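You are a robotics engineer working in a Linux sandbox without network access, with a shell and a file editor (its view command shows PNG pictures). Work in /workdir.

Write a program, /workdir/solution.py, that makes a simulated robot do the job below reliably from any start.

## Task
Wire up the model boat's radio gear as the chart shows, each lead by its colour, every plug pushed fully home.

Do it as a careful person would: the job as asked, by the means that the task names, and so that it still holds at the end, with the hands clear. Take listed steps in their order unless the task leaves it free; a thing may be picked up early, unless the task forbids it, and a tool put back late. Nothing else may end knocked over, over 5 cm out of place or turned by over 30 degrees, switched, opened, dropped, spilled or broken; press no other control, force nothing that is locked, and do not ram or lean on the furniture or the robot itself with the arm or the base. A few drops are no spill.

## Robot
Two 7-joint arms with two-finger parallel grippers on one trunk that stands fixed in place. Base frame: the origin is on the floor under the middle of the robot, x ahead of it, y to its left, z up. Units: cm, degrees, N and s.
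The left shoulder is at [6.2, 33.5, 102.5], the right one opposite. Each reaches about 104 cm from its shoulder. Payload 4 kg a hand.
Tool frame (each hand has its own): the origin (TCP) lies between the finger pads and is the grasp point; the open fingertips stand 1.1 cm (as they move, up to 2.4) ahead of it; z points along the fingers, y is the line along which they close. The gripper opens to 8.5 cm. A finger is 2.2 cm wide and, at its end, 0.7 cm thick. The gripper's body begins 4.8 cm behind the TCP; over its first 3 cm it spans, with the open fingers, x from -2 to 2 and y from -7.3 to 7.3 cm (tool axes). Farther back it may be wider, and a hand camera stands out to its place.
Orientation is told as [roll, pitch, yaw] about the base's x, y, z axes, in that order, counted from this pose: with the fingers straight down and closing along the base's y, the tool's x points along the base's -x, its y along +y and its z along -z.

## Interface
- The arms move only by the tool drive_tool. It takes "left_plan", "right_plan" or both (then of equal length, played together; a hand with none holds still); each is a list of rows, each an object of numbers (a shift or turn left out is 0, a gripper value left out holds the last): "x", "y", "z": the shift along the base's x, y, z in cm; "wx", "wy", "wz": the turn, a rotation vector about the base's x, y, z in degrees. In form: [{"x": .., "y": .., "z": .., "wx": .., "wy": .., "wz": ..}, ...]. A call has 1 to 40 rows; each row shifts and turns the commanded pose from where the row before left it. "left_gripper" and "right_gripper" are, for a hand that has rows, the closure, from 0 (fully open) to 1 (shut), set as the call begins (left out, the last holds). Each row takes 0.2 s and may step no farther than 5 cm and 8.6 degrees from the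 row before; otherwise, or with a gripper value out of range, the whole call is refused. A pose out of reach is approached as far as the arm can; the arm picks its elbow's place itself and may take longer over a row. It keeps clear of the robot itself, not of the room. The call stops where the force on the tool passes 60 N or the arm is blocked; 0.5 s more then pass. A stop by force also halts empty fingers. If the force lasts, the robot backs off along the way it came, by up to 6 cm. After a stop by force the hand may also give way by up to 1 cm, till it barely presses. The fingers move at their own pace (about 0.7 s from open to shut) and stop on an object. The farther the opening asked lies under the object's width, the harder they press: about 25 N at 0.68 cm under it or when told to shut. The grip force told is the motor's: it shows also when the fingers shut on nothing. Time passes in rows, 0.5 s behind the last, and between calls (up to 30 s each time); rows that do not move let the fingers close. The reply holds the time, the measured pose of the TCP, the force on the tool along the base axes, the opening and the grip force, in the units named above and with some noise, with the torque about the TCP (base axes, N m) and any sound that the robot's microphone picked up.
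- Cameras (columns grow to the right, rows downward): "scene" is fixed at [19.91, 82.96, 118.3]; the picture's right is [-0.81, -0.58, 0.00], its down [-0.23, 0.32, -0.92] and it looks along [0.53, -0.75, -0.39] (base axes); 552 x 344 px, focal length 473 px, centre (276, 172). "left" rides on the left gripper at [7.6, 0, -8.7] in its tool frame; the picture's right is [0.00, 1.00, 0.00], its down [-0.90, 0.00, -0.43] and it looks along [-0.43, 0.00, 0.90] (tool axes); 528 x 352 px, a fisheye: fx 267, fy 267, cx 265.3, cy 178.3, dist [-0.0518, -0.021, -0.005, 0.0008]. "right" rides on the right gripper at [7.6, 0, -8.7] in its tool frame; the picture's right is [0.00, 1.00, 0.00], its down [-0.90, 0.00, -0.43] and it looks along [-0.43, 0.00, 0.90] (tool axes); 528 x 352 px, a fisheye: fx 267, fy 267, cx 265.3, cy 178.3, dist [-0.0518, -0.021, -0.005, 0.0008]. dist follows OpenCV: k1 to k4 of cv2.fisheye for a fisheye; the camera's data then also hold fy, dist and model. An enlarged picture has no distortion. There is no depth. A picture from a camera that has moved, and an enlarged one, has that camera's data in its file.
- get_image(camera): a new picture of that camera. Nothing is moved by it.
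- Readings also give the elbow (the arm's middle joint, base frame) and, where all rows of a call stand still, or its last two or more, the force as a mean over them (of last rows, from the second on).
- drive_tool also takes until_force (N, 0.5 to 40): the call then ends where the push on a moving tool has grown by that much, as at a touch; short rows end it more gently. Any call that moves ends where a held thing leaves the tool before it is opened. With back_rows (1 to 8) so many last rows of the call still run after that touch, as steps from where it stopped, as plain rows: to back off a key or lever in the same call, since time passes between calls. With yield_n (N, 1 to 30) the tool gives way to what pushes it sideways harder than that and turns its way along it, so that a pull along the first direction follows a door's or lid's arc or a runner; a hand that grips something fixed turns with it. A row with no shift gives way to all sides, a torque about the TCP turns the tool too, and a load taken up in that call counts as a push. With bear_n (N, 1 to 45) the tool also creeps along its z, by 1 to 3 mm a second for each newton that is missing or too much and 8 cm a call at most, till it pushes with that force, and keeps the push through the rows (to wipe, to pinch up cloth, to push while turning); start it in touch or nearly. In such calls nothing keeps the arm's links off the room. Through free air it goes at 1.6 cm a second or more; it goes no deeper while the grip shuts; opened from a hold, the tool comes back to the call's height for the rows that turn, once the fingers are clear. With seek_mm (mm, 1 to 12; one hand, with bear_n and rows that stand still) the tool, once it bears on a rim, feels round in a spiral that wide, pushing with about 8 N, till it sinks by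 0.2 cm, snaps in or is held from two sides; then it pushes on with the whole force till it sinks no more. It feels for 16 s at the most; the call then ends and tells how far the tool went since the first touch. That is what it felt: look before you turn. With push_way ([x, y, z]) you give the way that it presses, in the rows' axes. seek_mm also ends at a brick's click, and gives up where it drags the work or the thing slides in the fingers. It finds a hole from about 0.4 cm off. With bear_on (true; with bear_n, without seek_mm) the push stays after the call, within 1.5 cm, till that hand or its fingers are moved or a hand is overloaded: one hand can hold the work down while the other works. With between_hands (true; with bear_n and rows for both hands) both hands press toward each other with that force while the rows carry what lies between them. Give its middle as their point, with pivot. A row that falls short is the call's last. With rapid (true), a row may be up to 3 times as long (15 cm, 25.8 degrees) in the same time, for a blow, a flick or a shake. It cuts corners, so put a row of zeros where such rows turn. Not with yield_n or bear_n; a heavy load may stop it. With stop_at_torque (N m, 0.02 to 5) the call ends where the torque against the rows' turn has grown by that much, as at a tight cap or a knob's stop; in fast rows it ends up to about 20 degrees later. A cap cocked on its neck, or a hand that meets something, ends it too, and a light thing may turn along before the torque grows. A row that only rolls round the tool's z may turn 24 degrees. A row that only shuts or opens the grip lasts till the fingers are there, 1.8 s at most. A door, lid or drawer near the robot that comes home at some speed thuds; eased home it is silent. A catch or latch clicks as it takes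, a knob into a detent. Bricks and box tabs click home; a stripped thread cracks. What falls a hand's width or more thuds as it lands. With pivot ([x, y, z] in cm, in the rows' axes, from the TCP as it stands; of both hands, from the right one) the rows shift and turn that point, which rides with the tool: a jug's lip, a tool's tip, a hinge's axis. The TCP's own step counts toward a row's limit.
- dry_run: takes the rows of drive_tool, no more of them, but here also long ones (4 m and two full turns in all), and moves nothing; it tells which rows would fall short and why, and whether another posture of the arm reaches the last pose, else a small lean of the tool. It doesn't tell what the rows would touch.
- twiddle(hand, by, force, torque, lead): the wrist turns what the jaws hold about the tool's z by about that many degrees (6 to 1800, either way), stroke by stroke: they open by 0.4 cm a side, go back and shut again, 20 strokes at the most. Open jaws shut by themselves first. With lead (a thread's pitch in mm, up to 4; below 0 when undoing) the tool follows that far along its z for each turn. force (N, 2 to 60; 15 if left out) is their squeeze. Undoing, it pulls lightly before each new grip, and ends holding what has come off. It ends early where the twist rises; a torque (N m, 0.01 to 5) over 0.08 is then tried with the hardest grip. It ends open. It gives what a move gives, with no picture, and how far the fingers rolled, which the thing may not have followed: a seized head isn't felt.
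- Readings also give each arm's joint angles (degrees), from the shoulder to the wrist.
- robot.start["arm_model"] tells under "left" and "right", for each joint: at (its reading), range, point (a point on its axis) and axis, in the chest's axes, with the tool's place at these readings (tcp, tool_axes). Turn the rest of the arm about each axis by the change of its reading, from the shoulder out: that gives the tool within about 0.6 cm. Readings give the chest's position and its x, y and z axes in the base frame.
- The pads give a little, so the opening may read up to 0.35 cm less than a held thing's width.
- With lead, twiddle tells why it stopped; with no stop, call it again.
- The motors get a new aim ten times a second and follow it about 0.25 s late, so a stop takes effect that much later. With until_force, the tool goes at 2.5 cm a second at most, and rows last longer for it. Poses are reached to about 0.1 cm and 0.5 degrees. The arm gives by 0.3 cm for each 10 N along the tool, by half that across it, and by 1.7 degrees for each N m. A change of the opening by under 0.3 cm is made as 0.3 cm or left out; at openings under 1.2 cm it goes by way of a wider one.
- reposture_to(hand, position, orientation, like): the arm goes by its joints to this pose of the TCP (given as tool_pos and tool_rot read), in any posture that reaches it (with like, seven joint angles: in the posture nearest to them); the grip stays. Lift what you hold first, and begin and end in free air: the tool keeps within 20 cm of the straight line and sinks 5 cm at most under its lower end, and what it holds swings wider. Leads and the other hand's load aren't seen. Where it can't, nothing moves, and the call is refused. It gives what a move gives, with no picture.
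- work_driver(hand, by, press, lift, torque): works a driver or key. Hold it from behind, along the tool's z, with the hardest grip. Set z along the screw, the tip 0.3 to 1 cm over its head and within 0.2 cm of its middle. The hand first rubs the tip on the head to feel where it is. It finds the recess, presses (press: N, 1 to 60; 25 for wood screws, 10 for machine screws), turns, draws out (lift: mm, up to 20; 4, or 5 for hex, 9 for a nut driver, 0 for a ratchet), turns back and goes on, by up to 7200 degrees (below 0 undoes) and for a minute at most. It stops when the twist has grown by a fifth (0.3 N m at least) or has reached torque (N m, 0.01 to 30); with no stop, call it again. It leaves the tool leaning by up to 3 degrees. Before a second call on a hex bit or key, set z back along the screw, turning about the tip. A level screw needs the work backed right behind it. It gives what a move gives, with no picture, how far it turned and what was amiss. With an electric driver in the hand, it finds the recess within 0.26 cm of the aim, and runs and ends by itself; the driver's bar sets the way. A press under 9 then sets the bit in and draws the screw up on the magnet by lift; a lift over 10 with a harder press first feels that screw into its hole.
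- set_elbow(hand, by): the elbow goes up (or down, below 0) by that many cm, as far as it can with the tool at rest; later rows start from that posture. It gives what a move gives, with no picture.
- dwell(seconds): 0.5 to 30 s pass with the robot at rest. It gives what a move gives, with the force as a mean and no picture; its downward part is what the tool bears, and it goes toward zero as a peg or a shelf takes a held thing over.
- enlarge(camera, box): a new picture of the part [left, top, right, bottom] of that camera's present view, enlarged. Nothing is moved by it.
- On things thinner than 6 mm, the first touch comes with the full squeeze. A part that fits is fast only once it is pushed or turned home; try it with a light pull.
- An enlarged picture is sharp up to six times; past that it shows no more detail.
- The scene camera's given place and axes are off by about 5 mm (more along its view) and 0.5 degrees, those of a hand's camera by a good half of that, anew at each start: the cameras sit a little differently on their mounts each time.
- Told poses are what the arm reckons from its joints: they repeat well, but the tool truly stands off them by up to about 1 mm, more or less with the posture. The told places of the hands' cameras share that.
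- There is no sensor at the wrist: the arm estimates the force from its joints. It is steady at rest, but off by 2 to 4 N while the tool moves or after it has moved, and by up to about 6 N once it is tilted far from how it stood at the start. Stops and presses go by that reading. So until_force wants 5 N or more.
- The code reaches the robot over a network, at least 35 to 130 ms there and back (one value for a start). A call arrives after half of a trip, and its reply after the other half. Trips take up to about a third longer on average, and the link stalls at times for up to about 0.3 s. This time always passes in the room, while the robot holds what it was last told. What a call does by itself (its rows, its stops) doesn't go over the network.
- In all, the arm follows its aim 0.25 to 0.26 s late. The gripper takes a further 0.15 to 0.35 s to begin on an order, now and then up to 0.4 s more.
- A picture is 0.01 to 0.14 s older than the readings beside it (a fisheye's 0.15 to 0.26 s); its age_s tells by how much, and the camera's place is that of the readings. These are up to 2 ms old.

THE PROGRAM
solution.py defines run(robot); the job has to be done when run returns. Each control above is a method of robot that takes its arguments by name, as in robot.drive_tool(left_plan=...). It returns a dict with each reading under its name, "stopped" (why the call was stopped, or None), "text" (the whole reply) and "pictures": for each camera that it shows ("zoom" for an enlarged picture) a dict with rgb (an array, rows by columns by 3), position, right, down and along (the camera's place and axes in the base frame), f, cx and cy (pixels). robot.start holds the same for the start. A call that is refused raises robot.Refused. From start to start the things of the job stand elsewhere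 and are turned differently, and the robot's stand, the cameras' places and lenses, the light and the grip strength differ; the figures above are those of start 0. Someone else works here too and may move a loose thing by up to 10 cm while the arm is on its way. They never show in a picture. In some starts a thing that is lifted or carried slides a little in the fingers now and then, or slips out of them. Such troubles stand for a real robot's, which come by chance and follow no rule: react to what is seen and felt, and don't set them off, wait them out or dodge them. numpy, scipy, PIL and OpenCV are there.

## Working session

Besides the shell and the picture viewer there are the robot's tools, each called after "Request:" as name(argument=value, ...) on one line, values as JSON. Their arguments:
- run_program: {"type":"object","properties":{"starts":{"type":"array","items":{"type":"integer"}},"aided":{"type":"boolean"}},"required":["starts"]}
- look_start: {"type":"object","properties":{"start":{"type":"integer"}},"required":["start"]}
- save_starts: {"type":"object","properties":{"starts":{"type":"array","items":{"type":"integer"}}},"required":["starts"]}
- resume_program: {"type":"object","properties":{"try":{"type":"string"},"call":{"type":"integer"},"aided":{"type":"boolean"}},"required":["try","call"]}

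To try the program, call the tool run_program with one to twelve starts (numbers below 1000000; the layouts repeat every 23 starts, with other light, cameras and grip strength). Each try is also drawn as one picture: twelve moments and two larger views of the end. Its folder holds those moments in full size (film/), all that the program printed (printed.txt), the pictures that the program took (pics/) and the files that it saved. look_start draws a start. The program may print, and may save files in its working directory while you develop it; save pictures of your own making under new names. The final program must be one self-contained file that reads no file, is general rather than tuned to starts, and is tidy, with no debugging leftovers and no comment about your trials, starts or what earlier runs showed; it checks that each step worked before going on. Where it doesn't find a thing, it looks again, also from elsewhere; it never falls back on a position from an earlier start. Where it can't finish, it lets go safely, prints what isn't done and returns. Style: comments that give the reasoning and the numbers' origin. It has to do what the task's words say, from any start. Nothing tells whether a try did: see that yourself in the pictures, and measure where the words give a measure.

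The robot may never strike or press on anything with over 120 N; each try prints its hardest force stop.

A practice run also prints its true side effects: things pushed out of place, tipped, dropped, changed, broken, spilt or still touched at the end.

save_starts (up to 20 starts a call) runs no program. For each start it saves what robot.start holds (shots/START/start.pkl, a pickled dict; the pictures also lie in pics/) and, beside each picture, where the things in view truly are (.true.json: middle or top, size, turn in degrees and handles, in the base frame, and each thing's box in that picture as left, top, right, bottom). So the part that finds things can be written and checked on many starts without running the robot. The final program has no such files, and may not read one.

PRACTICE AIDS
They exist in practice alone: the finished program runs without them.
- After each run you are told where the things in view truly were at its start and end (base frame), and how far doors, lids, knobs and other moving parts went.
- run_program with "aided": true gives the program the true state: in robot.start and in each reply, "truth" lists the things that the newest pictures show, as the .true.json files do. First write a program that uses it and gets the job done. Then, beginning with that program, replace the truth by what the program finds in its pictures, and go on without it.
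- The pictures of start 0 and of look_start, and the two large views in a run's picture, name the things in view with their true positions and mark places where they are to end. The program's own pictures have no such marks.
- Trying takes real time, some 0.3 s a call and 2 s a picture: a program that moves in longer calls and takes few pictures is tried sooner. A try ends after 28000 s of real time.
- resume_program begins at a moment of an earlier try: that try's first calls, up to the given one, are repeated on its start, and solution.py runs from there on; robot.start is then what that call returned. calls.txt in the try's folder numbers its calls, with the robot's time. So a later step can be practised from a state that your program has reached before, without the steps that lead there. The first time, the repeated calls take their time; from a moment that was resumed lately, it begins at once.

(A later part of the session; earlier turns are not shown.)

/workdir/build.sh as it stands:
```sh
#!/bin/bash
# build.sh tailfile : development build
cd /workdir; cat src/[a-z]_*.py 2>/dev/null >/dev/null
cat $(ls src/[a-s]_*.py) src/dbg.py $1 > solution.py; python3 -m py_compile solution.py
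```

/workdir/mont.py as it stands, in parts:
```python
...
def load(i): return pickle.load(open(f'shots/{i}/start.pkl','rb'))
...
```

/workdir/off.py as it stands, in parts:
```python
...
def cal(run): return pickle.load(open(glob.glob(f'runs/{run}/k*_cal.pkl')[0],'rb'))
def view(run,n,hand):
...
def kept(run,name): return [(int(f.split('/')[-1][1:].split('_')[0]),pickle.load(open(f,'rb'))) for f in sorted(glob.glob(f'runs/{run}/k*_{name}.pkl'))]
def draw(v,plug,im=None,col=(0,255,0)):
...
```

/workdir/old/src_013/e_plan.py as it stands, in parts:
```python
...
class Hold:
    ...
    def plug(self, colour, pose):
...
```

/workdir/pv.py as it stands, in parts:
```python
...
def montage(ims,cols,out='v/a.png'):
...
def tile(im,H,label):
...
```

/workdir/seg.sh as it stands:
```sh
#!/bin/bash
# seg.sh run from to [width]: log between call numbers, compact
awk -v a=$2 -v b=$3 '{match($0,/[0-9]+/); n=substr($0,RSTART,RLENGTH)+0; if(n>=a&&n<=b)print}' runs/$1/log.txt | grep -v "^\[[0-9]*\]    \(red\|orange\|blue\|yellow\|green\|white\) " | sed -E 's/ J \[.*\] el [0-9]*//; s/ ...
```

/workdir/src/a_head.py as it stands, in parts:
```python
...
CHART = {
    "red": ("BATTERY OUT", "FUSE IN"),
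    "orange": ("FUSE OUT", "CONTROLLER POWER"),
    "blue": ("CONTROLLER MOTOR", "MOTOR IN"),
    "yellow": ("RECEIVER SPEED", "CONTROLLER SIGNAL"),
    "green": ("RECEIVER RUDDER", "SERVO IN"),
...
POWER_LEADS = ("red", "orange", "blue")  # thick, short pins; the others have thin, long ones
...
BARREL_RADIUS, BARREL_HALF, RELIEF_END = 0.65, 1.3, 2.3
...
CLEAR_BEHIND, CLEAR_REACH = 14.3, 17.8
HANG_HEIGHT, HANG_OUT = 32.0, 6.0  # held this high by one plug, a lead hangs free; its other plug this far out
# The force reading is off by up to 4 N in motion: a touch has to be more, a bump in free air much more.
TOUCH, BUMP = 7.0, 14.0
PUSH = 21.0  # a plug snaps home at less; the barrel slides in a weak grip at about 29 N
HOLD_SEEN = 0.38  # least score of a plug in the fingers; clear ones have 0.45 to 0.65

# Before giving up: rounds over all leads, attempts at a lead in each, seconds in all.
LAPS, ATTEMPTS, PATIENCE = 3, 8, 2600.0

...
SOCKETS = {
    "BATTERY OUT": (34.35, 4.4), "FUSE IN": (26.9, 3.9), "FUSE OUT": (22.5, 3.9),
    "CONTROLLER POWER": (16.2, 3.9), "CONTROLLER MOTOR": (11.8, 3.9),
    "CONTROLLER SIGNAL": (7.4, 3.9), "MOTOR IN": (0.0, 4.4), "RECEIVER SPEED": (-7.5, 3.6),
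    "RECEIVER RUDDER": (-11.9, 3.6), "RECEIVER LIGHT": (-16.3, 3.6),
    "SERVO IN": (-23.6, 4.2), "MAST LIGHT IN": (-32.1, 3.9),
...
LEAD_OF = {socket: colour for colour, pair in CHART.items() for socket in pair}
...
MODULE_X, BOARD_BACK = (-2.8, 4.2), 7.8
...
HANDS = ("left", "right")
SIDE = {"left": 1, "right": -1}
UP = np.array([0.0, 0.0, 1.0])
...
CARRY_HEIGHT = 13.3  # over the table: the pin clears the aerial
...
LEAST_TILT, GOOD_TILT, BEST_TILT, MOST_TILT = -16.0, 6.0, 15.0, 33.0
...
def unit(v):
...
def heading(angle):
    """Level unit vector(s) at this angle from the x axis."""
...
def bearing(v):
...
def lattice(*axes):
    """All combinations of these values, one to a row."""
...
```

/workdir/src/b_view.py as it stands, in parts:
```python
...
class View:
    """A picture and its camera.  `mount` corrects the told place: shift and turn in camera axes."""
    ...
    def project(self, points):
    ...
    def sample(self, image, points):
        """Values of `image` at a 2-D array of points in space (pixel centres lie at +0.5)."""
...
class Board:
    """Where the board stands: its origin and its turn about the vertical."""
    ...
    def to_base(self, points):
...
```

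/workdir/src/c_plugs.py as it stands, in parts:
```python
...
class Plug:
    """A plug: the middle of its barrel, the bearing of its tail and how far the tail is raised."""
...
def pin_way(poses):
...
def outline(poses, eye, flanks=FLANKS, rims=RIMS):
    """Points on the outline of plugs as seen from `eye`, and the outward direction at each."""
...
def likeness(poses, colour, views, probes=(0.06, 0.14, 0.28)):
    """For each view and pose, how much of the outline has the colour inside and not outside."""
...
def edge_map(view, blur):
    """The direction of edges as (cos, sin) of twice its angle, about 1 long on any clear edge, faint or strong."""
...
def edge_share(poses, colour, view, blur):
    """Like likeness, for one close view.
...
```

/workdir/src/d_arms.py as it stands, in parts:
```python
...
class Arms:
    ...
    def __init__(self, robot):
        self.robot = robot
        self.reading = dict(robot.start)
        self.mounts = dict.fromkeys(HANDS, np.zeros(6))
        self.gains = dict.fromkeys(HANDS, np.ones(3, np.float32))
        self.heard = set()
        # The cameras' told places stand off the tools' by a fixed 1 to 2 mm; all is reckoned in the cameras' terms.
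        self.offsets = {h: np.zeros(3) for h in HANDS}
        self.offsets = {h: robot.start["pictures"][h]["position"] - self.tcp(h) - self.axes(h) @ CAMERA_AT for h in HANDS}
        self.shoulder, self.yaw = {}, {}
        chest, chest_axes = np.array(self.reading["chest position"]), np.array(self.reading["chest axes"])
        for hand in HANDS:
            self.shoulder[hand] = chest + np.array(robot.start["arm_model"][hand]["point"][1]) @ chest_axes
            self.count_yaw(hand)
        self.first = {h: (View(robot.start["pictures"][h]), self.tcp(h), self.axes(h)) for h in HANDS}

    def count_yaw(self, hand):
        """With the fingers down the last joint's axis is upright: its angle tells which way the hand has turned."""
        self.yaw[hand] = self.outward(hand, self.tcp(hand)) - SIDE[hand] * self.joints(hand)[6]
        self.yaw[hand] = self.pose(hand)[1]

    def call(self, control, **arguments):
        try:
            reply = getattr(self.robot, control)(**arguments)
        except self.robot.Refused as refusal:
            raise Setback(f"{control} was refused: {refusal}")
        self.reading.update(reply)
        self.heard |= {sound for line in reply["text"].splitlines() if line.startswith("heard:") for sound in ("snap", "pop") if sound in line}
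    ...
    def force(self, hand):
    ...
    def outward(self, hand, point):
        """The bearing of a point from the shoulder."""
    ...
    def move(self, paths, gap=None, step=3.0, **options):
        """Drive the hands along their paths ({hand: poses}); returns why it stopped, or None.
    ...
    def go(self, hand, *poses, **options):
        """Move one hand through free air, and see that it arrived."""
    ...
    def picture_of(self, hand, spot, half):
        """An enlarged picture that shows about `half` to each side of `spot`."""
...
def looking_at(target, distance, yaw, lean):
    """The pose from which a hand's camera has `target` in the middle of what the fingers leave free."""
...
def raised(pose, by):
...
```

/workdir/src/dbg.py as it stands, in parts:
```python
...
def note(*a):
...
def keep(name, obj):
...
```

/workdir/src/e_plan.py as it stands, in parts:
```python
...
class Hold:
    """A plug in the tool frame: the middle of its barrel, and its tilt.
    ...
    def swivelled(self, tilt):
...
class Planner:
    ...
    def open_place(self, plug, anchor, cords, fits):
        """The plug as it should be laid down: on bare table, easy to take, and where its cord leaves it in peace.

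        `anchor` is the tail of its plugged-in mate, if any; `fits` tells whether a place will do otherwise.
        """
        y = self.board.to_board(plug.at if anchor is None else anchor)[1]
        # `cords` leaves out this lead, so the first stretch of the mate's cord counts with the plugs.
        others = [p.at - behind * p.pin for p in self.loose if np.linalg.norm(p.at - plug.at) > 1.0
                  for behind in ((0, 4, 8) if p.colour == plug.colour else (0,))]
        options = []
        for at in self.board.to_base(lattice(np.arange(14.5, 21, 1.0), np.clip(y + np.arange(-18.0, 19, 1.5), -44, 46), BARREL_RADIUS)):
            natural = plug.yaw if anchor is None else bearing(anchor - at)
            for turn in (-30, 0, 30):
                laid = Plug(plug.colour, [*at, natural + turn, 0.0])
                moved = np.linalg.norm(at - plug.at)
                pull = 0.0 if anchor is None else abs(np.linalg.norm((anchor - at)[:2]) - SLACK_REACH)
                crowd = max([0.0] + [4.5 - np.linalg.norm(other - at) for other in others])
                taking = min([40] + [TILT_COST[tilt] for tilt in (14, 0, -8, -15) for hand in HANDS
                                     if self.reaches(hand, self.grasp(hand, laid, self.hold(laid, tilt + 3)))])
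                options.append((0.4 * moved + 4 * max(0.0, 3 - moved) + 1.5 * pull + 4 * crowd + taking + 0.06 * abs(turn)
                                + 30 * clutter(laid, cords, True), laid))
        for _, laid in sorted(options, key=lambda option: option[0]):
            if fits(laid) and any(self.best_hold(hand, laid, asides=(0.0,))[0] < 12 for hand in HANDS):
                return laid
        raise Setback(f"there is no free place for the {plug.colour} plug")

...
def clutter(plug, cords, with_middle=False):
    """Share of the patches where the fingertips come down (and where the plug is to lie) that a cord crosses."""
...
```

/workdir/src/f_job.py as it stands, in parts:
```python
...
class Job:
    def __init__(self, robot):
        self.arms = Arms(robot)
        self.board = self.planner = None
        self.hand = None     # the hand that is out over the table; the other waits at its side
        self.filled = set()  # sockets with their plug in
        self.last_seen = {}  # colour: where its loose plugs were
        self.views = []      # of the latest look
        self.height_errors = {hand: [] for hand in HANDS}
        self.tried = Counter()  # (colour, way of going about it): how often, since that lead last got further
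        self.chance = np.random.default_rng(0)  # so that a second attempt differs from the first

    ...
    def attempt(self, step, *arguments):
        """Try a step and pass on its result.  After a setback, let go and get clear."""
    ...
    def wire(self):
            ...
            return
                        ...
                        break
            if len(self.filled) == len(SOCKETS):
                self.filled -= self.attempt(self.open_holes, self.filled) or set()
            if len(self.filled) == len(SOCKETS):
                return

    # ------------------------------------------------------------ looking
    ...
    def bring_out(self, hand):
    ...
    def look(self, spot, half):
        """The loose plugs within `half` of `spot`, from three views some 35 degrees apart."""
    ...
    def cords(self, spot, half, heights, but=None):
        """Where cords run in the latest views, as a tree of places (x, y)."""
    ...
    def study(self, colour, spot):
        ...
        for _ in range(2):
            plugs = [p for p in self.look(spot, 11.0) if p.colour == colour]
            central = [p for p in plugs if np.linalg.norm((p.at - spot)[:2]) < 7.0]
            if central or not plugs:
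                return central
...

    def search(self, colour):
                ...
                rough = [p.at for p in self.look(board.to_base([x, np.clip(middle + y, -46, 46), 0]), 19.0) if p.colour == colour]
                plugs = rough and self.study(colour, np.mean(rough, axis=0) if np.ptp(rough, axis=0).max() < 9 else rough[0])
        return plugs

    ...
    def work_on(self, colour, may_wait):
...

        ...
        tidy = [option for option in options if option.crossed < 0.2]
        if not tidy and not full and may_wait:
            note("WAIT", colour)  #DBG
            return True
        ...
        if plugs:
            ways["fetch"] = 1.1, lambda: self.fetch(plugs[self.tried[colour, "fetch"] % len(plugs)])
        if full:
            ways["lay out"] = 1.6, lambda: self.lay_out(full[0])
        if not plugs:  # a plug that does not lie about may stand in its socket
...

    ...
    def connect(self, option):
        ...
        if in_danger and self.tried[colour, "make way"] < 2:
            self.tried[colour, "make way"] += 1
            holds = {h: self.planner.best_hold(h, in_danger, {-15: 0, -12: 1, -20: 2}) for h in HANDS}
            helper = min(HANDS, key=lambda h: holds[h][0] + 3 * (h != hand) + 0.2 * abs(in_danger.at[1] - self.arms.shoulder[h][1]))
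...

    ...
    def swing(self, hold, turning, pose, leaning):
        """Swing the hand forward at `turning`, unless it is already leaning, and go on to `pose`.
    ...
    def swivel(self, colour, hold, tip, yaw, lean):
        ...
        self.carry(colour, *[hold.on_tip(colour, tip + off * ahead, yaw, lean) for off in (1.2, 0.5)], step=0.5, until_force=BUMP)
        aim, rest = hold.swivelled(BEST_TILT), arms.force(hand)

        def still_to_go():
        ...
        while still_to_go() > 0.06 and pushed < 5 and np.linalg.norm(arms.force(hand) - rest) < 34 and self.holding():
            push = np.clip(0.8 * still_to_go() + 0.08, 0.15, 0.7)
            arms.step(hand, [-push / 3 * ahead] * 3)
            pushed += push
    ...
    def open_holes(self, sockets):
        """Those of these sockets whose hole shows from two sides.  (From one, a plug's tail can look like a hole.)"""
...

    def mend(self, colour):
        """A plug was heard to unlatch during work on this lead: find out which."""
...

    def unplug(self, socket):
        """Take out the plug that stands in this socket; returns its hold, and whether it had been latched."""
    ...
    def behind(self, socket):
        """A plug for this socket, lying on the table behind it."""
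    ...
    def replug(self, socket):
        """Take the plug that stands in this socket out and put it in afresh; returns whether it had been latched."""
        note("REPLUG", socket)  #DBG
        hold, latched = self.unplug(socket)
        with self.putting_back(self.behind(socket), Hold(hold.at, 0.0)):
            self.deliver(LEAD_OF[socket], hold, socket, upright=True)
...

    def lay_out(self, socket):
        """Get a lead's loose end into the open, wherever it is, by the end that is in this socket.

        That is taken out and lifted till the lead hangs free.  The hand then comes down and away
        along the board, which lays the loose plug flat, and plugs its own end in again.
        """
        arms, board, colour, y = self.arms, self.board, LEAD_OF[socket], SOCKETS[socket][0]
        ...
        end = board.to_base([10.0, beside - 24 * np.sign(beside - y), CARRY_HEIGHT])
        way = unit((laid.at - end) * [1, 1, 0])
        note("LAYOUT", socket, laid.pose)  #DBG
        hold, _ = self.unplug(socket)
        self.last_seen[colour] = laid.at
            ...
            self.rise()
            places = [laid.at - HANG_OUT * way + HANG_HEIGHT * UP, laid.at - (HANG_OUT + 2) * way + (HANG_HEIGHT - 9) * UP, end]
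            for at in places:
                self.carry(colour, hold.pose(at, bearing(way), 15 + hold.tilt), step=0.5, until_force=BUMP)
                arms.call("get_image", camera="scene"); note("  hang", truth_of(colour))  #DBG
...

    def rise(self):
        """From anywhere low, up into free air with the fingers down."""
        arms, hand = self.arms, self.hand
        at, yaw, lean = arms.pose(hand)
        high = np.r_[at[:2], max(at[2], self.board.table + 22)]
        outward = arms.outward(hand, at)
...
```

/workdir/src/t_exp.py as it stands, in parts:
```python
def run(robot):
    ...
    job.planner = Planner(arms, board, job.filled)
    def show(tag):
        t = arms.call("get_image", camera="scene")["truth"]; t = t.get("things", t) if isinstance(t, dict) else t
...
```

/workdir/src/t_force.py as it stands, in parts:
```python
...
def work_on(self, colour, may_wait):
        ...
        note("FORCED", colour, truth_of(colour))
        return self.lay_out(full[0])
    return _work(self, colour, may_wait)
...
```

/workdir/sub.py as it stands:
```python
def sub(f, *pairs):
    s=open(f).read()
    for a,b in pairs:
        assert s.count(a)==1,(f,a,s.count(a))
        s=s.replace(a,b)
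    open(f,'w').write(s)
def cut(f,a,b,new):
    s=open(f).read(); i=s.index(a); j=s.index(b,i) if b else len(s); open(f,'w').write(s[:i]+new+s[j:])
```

View /workdir/v/a.png

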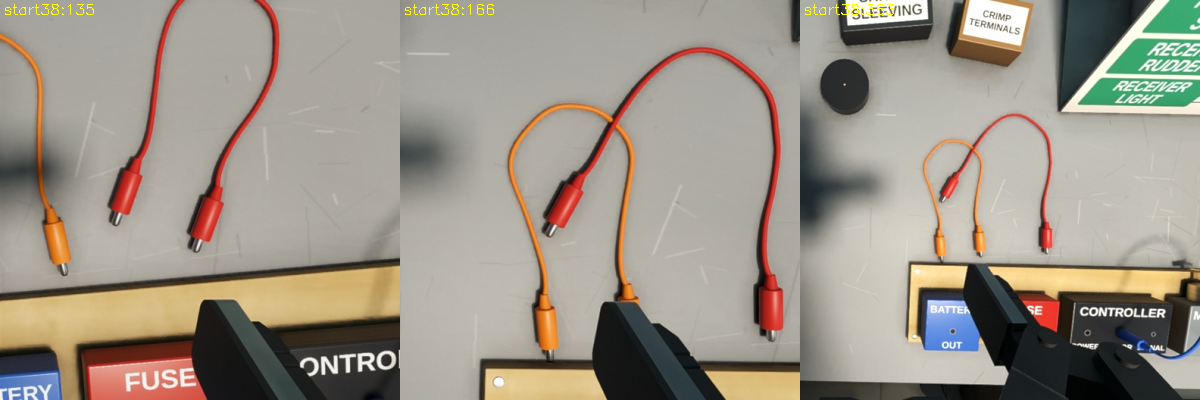

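```bash
cd /workdir && python3 - <<'EOF'
s=open('src/t_exp.py').read()
i=s.index('    def show(tag)')
s=s[:i]+'''    for hand in HANDS:
        job.bring_out(hand)
        first = True
        for socket in sorted(SOCKETS, key=lambda s: -SIDE[hand] * SOCKETS[s][0])[:7]:
            top = board.socket(socket)
            yaw = 0.6 * arms.outward(hand, top)
            pose = looking_at(top, 20.0, yaw, 78.0)
            if first:
                hold = job.planner.hold(job.behind(socket), BEST_TILT)
                job.swing(hold, board.to_base([6.0, SOCKETS[socket][0], CARRY_HEIGHT + 8]), raised(pose, 6.0), False)
            first = False
            arms.move({hand: [pose]})
            v = arms.picture_of(hand, top + UP, 3.5)
            keep("seat", dict(hand=hand, socket=socket))
        job.rise()
'''
open('src/t_exp.py','w').write(s)
EOF
./build.sh src/t_exp.py
```

```text
(no output)
```

Request:
resume_program(try="022_start38", call=1286)

```text
start 38: the program ran to its end; ended at 2417 s after 45 calls; force stops 0; side effects: none; picture: runs/025_start38/film.png
truly, at the start (base frame, cm): red lead middle [82.0, 20.1, 74.2]; red plug middle [74.9, 26.2, 74.6], turned -113.0 degrees; red plug middle [72.7, 21.1, 74.6], turned -114.0 degrees; orange lead middle [80.6, 34.8, 74.2]; orange plug middle [71.4, 36.4, 74.6], turned -82.0 degrees; orange plug middle [72.1, 30.9, 74.6], turned -82.0 degrees; blue lead middle [84.6, 6.9, 74.2]; blue plug middle [77.6, 13.2, 74.6], turned -115.0 degrees; blue plug middle [75.3, 8.2, 74.6], turned -115.0 degrees; yellow lead middle [85.8, -18.6, 74.2]; yellow plug middle [77.2, -16.3, 74.6], turned -94.0 degrees; yellow plug middle [76.8, -21.8, 74.6], turned -94.0 degrees; green lead middle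 [84.5, -31.1, 74.2]; green plug middle [75.5, -28.0, 74.6], turned -92.0 degrees; green plug middle [75.3, -33.5, 74.6], turned -92.0 degrees; white lead middle [83.8, -3.6, 74.2]
truly, at the end (base frame, cm): red lead middle [62.9, 34.1, 80.6]; red plug middle [60.8, 35.2, 79.5], turned -85.0 degrees; red plug middle [60.8, 27.8, 79.1], turned 85.0 degrees; orange lead middle [66.6, 18.8, 81.8]; orange plug middle [60.9, 17.2, 79.3], turned -140.0 degrees; orange plug middle [60.8, 23.4, 79.2], turned -89.0 degrees; blue lead middle [65.5, 5.2, 81.6]; blue plug middle [60.8, 12.8, 79.1], turned -158.0 degrees; blue plug middle [60.8, 1.0, 79.5], turned -112.0 degrees; yellow lead middle [62.1, 3.8, 80.6]; yellow plug middle [60.8, -6.4, 78.7], turned -70.0 degrees; yellow plug middle [60.8, 8.4, 78.9], turned -20.0 degrees; green lead middle [64.2, -15.0, 80.2]; green plug middle [60.8, -22.6, 79.3], turned -86.0 degrees; green plug middle [60.8, -10.8, 78.7], turned -20.0 degrees; white lead middle [64.4, -25.5, 82.4]
```

```bash
cd /workdir && python3 - <<'EOF'
import glob,cv2,pv
fs=sorted(glob.glob('runs/025_start38/pics/*zoom.png')); print(len(fs), cv2.imread(fs[0]).shape)
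pv.montage([pv.tile(cv2.imread(f),300,f[-12:-9]) for f in fs],5)
EOF
./seg.sh 025_start38 0 14 150; grep -o 'el [0-9]*' runs/025_start38/log.txt | tr '\n' ' '
```

```text
14 (528, 528, 3)
 <1> l n=15 [66.8,35.41,97.36] [0.0,7.9,-178.4] F [-0.9,-1.3,-0.9] g 8.53 0.2 
 <2> 2351.8 set_e l n=0 [66.79,35.42,97.38] [0.0,7.9,-178.4] F [-1.0,-1.2,-0.9] g 8.53 0.0 
 <3> l n=10 [63.04,35.27,96.64] [0.4,59.8,-177.7] F [2.2,-1.6,-2.7] g 8.53 0.0 
 <4> l n=13 [49.74,36.2,83.42] [-1.2,77.9,155.0] F [1.0,-1.3,-1.6] g 8.53 0.0 
 <5> l n=6 [49.56,35.83,77.39] [0.2,78.1,165.9] F [-0.4,-0.3,-1.7] g 8.53 0.1 
 <7> l n=5 [49.67,29.29,76.92] [-0.2,78.1,159.7] F [0.3,-2.3,-2.7] g 8.53 0.0 
 <9> l n=4 [49.73,25.5,76.91] [0.9,78.0,156.3] F [-0.6,-1.7,-1.6] g 8.53 0.1 
 <11> l n=6 [49.7,19.17,76.9] [-0.2,78.1,169.9] F [1.7,-2.1,-2.0] g 8.53 0.1 
 <13> l n=4 [49.72,15.25,76.92] [1.2,77.7,168.8] F [3.5,-0.9,-2.5] g 8.53 0.0 
el 135 el 135 el 140 el 114 el 100 el 98 el 97 el 80 el 80 el 79 el 79 el 78 el 78 el 78 el 109 el 143 el 141 el 135 el 135 el 140 el 114 el 101 el 100 el 98 el 100 el 103 el 108 el 110 el 135 
```

View /workdir/v/a.png

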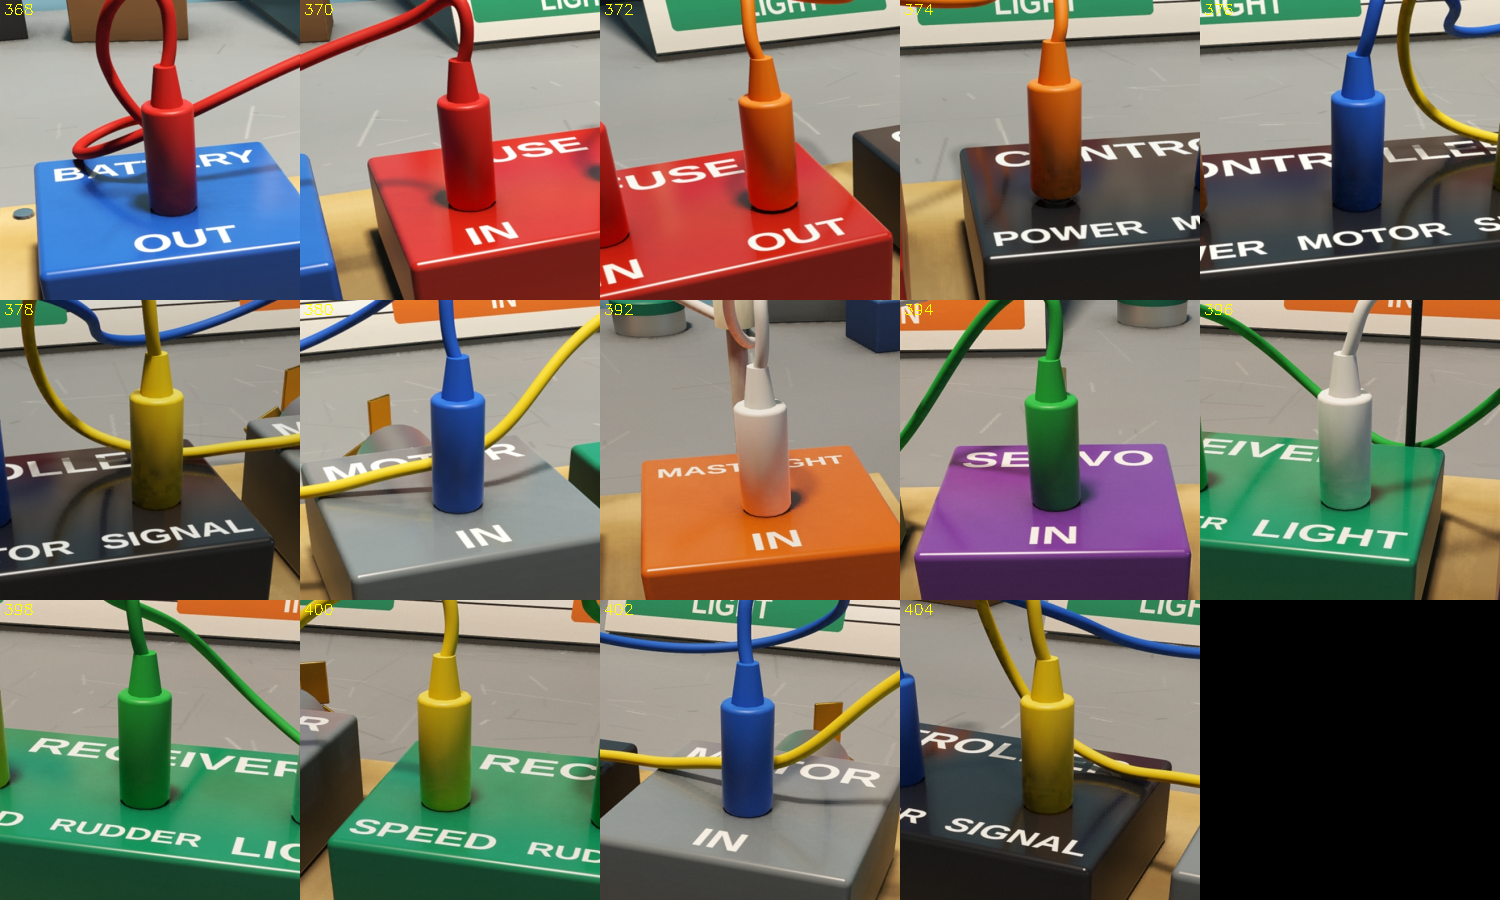

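```bash
cd /workdir && cat > v/seat.py <<'EOF'
import sys; sys.path.insert(0,'.')
from off import *
c=cal('022_start38'); board=Board(c['board'])
def edges(poses, view, blur, flanks, rims):
    points, normals = outline(poses, view.at, flanks, rims)
    x, y = np.moveaxis(unit(view.project(points + 0.01 * normals) - view.project(points)), -1, 0)
    return (view.sample(edge_map(view, blur), points) * np.dstack([x * x - y * y, 2 * x * y])).sum(-1).mean(1)
fs=sorted(glob.glob('runs/025_start38/pics/*zoom.png')); ims=[]
for f,(n,k) in zip(fs,kept('025_start38','seat')):
    d=json.load(open(f[:-4]+'.json')); d['rgb']=cv2.imread(f)[:,:,::-1].copy()
    v=View(d,c['mounts'][k['hand']]); v.gain=c['gains'][k['hand']]
    top=board.socket(k['socket']); col=LEAD_OF[k['socket']]
    yaw=bearing(top-v.at); side=heading(yaw+90)
    def poses(x): # lift, sideways, lean sideways
        p=np.c_[np.zeros((len(x),3)),np.full(len(x),yaw+90),90+x[:,2]]
        p[:,:3]=top+x[:,1:2]*side+x[:,:1]*UP-BARREL_HALF*pin_way(p); return p
    out=[]
    for fn in (lambda x: edge_share(poses(x),col,v,1.5), lambda x: edges(poses(x),v,1.5,[(t,0.64) for t in (-1,0,1)],[(BARREL_HALF,0.63,np.arange(20,161,10))]),
               lambda x: likeness(poses(x),col,[v],(0.04,0.08))[0]):
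        tr=lattice(np.arange(-.3,.5,.02),np.arange(-.2,.21,.02),np.arange(-4,4.1,2)); s=fn(tr); out.append((tr[s.argmax()].round(2),s.max().round(2)))
    print(k['hand'][0],k['socket'].ljust(18),*out)
    ims.append(pv.tile(draw(v,Plug(col,poses(out[0][0][None])[0])),300,''))
pv.montage(ims,5)
EOF
python3 v/seat.py
```

```text
l BATTERY OUT        (array([-0.02, -0.12,  2.  ]), np.float64(0.39)) (array([-0.12, -0.2 ,  2.  ]), np.float64(0.58)) (array([-0.04, -0.16,  2.  ]), np.float32(0.48))
l FUSE IN            (array([ 0.06, -0.16,  0.  ]), np.float64(0.41)) (array([-0.02, -0.16,  0.  ]), np.float64(0.57)) (array([ 0.06, -0.16,  0.  ]), np.float32(0.56))
l FUSE OUT           (array([ 0.16, -0.16,  0.  ]), np.float64(0.44)) (array([ 0.  , -0.16,  0.  ]), np.float64(0.6)) (array([ 0.16, -0.14,  0.  ]), np.float32(0.52))
l CONTROLLER POWER   (array([ 0.28, -0.04,  0.  ]), np.float64(0.46)) (array([ 0.28, -0.04,  0.  ]), np.float64(0.5)) (array([ 0.3 , -0.12, -2.  ]), np.float32(0.78))
l CONTROLLER MOTOR   (array([ 0.1 , -0.08,  0.  ]), np.float64(0.5)) (array([ 0.  , -0.08,  0.  ]), np.float64(0.57)) (array([ 0.08, -0.1 ,  0.  ]), np.float32(0.87))
l CONTROLLER SIGNAL  (array([ 0.06, -0.08,  0.  ]), np.float64(0.51)) (array([-0.02, -0.08,  0.  ]), np.float64(0.6)) (array([ 0.04, -0.08,  0.  ]), np.float32(0.87))
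l MOTOR IN           (array([-0.06, -0.06,  0.  ]), np.float64(0.51)) (array([-0.12, -0.06,  0.  ]), np.float64(0.62)) (array([-0.08, -0.06,  0.  ]), np.float32(0.91))
r MAST LIGHT IN      (array([-0.08, -0.16,  0.  ]), np.float64(0.53)) (array([-0.08, -0.14,  0.  ]), np.float64(0.52)) (array([-0.08, -0.18,  0.  ]), np.float32(0.5))
r SERVO IN           (array([ 0.02, -0.06,  0.  ]), np.float64(0.56)) (array([ 0.  , -0.06,  0.  ]), np.float64(0.59)) (array([ 0.06, -0.06,  0.  ]), np.float32(0.53))
r RECEIVER LIGHT     (array([0.04, 0.08, 0.  ]), np.float64(0.46)) (array([0.  , 0.06, 0.  ]), np.float64(0.52)) (array([ 0.  ,  0.04, -2.  ]), np.float32(0.34))
r RECEIVER RUDDER    (array([-0.02,  0.08,  0.  ]), np.float64(0.6)) (array([-0.02,  0.08,  0.  ]), np.float64(0.54)) (array([0.  , 0.08, 0.  ]), np.float32(0.93))
r RECEIVER SPEED     (array([0.  , 0.08, 0.  ]), np.float64(0.5)) (array([-0.02,  0.08,  0.  ]), np.float64(0.65)) (array([ 0.02, -0.02, -2.  ]), np.float32(0.48))
r MOTOR IN           (array([-0.24, -0.02,  0.  ]), np.float64(0.54)) (array([-0.26, -0.02,  0.  ]), np.float64(0.62)) (array([-0.22, -0.02,  0.  ]), np.float32(0.94))
r CONTROLLER SIGNAL  (array([-0.08, -0.02,  0.  ]), np.float64(0.49)) (array([-0.12, -0.02,  0.  ]), np.float64(0.61)) (array([-0.1 , -0.02,  0.  ]), np.float32(0.9))
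```

```bash
cd /workdir && python3 - <<'EOF'
from sub import *
sub('src/a_head.py',
 ('''HANG_HEIGHT, HANG_OUT = 32.0, 6.0  # held this high by one plug, a lead hangs free; its other plug this far out
''','''HANG_HEIGHT, HANG_OUT = 32.0, 6.0  # held this high by one plug, a lead hangs free; its other plug this far out
LOOP_HEIGHT = 14.0  # about as high as a wired lead's loop can be drawn up
'''),
 ('''HOLD_SEEN = 0.38  # least score of a plug in the fingers; clear ones have 0.45 to 0.65
''','''HOLD_SEEN = 0.38  # least score of a plug in the fingers; clear ones have 0.45 to 0.65
SEAT_SEEN = 0.3   # the same for a plug in its socket, whose pin does not show
PROUD = 0.18      # a plug that seems to stand this much too high is not home; the measure is good to about 0.1
'''))
s=open('src/c_plugs.py').read()
s+='''

def find_seat(colour, view, top):
    """How far a plug stands over the socket's rim at `top`, from a low view, and how well it shows."""
    across = bearing(top - view.at) + 90
    lift, aside, slant = lattice(np.arange(-0.3, 0.8, 0.03), np.arange(-0.24, 0.25, 0.03), np.arange(-4.0, 4.1, 2.0)).T
    poses = np.c_[top + np.outer(lift, UP) + np.outer(aside, heading(across)), np.full(len(lift), across), 90 + slant]
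    poses[:, :3] -= BARREL_HALF * pin_way(poses)
    scores = edge_share(poses, colour, view, 1.5)
    return lift[scores.argmax()], scores.max()
'''
open('src/c_plugs.py','w').write(s)

sub('src/e_plan.py',
 ('''                options.append((0.4 * moved + 4 * max(0.0, 3 - moved) + 1.5 * pull + 4 * crowd + taking + 0.06 * abs(turn)
                                + 30 * clutter(laid, cords, True), laid))
''','''                # With neither end plugged in, a lead that is laid across another would be dragged along with that.
                crosses = anchor is None and cords.query(np.linspace(plug.at, at - 6 * laid.pin, 40)[:, :2])[0].min() < 0.3
                options.append((0.4 * moved + 4 * max(0.0, 3 - moved) + 1.5 * pull + 4 * crowd + taking + 0.06 * abs(turn)
                                + 30 * clutter(laid, cords, True) + 8 * crosses, laid))
'''))

f='src/f_job.py'
sub(f,
 ('''        self.last_seen = {}  # colour: where its loose plugs were
''','''        self.redone = set()  # sockets whose plug has been taken out and put in afresh
        self.last_seen = {}  # colour: where its loose plugs were
'''),
 ('''            if len(self.filled) == len(SOCKETS):
                self.filled -= self.attempt(self.open_holes, self.filled) or set()
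            if len(self.filled) == len(SOCKETS):
                return
''','''            if len(self.filled) == len(SOCKETS) and self.attempt(self.inspect):
                return
'''),
 ('''            plugs = [p for p in self.look(spot, 11.0) if p.colour == colour]
            central = [p for p in plugs if np.linalg.norm((p.at - spot)[:2]) < 7.0]
''','''            plugs = [p for p in self.look(spot, 12.5) if p.colour == colour]
            central = [p for p in plugs if np.linalg.norm((p.at - spot)[:2]) < 9.5]
'''),
 ("if np.ptp(rough, axis=0).max() < 9 else","if np.ptp(rough, axis=0).max() < 13 else"),
 ('''        if not tidy and not full and may_wait:
''','''        if not tidy and not full and may_wait and not self.tried[colour, "take"]:
'''),
 ('''            ways["fetch"] = 1.1, lambda''','''            ways["fetch"] = 1.6, lambda'''),
 ('''            ways["lay out"] = 1.6, lambda: self.lay_out(full[0])''','''            ways["lay out"] = 1.1, lambda: self.lay_out(full[0], plugs)'''),
 ('''            self.tried[colour, "make way"] += 1
            holds =''','''            self.tried[colour, "make way"] += 1
            holds ='''),
 ('''        aim, rest = hold.swivelled(BEST_TILT), arms.force(hand)
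''','''        # Turned far, the barrel works toward the pads' end, where it gives all at once; more so with a long pin.
        tilt = BEST_TILT - 3 * (colour not in POWER_LEADS) - 2 * (hold.tilt < -6)
        aim, rest = hold.swivelled(tilt), arms.force(hand)
'''),
 ('''            push = np.clip(0.8 * still_to_go() + 0.08, 0.15, 0.7)
''','''            push = np.clip(0.7 * still_to_go() + 0.06, 0.12, 0.7 if pushed < 1 else 0.35)
'''),
)
cut(f,'''    def mend(self, colour):''','''    def unplug(self''','''    def standing_proud(self):
        """The filled sockets in which no plug is seen to be fully home, from low views along the front of the board."""
        arms, board, proud = self.arms, self.board, set()
        for hand in sorted(HANDS, key=lambda h: h != self.hand):
            row, seats = [s for s in SOCKETS if s in self.filled and (board.socket(s)[1] > 0) == (hand == "left")], {}
            for socket in row[::SIDE[hand]]:
                top = board.socket(socket)
                pose = looking_at(top + UP, 21.0, 0.6 * arms.outward(hand, top), 78.0)  # the fingers stay before the cords' loops
                if not seats:
                    self.bring_out(hand)
                    self.swing(Hold(np.zeros(3), 0.0), board.to_base([4.0, SOCKETS[socket][0], CARRY_HEIGHT + 10]), raised(pose, 10.0), False)
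                arms.go(hand, pose)
                seats[socket] = find_seat(LEAD_OF[socket], arms.picture_of(hand, top + UP, 3.5), top)
            note("  seats", hand, {s: (round(float(a), 2), round(float(b), 2)) for s, (a, b) in seats.items()})  #DBG
            if seats:
                self.rise(8.0)
                # What all of them have in common is the arm's own error.
                usual = np.median([0.0] + [lift for lift, score in seats.values() if score > SEAT_SEEN])
                proud |= {s for s, (lift, score) in seats.items() if score < SEAT_SEEN or lift - usual > PROUD * (1 + (s in self.redone))}
        return proud

    def inspect(self):
        """Are all plugs that were put in still home?  A cord that catches in another's loop can draw its plugs up."""
        proud = self.standing_proud()
        note("INSPECT proud", proud)  #DBG
        self.filled -= self.open_holes(proud)
        for socket in sorted(proud & self.filled):
            self.replug(socket)
        return not proud

    def mend(self, colour):
        """A plug was heard to unlatch during work on this lead: find out which."""
        self.arms.heard.discard("pop")
        if self.inspect():  # it does not show, so try the likeliest
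            middle = np.mean([SOCKETS[s][0] for s in CHART[colour]])
            for socket in sorted(self.filled, key=lambda s: (LEAD_OF[s] != colour, abs(SOCKETS[s][0] - middle)))[:4]:
                if not self.replug(socket):
                    break

''')
sub(f,
 ('''        hold, latched = self.unplug(socket)
''','''        self.redone.add(socket)
        hold, latched = self.unplug(socket)
'''),
 ('''    def lay_out(self, socket):
        """Get a lead's loose end into the open, wherever it is, by the end that is in this socket.

        That is taken out and lifted till the lead hangs free.  The hand then comes down and away
        along the board, which lays the loose plug flat, and plugs its own end in again.
        """''','''    def lay_out(self, socket, loose):
        """Get a lead's loose end into the open, wherever it is, by the end that is in this socket.

        That is taken out and lifted over the loose plug till it hangs clear of the other leads.  The hand
        then comes down and away along the board, which lays it flat, and plugs its own end in again.
        """'''),
 ('''        way = unit((laid.at - end) * [1, 1, 0])
''','''        way = unit((laid.at - end) * [1, 1, 0])
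        under = np.r_[loose[0].at[:2], board.table] if loose else board.to_base([BOARD_BACK, y, 0.0])
'''),
 ('''            places = [laid.at - HANG_OUT * way + HANG_HEIGHT * UP, laid.at - (HANG_OUT + 2) * way + (HANG_HEIGHT - 9) * UP, end]
            for at in places:
''','''            hang = HANG_HEIGHT * UP - HANG_OUT * way
            for at in (under + hang - 4 * UP, under + hang + LOOP_HEIGHT * UP, laid.at + hang + 9 * UP, laid.at + hang,
                       laid.at + hang - 2 * way - 9 * UP, end):
'''),
 ('''    def rise(self):
        """From anywhere low, up into free air with the fingers down."""
        arms, hand = self.arms, self.hand
        at, yaw, lean = arms.pose(hand)
''','''    def rise(self, straight=0.0):
        """From anywhere low, up into free air with the fingers down; the first part of the way straight up."""
        arms, hand = self.arms, self.hand
        if straight:
            arms.move({hand: [raised(arms.pose(hand), straight)]})
        at, yaw, lean = arms.pose(hand)
'''))
sub('src/t_force.py',("self.lay_out(full[0])","self.lay_out(full[0], [])"))
EOF
grep -n "make way" -B3 -A8 src/f_job.py
```

```text
242-        colour = plug.colour
243-        if too_far:
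244-            return self.shift(hand, plug, hold, lambda place: True)
245:        if in_danger and self.tried[colour, "make way"] < 2:
246:            self.tried[colour, "make way"] += 1
247-            holds = {h: self.planner.best_hold(h, in_danger, {-15: 0, -12: 1, -20: 2}) for h in HANDS}
248-            helper = min(HANDS, key=lambda h: holds[h][0] + 3 * (h != hand) + 0.2 * abs(in_danger.at[1] - self.arms.shoulder[h][1]))
249-            if holds[helper][1] is not None:
250-                self.tried[colour, "take"] -= 1
251-                return self.shift(helper, in_danger, holds[helper][1], lambda place: self.planner.stays_clear(place, socket, 1.8))
252-        note("CONNECT", colour, socket, hand, plug.pose, hold.tilt, truth_of(colour))  #DBG
253-        self.bring_out(hand)
254-        others = [p.at for p in self.planner.loose if p.colour == colour and p is not plug]
```

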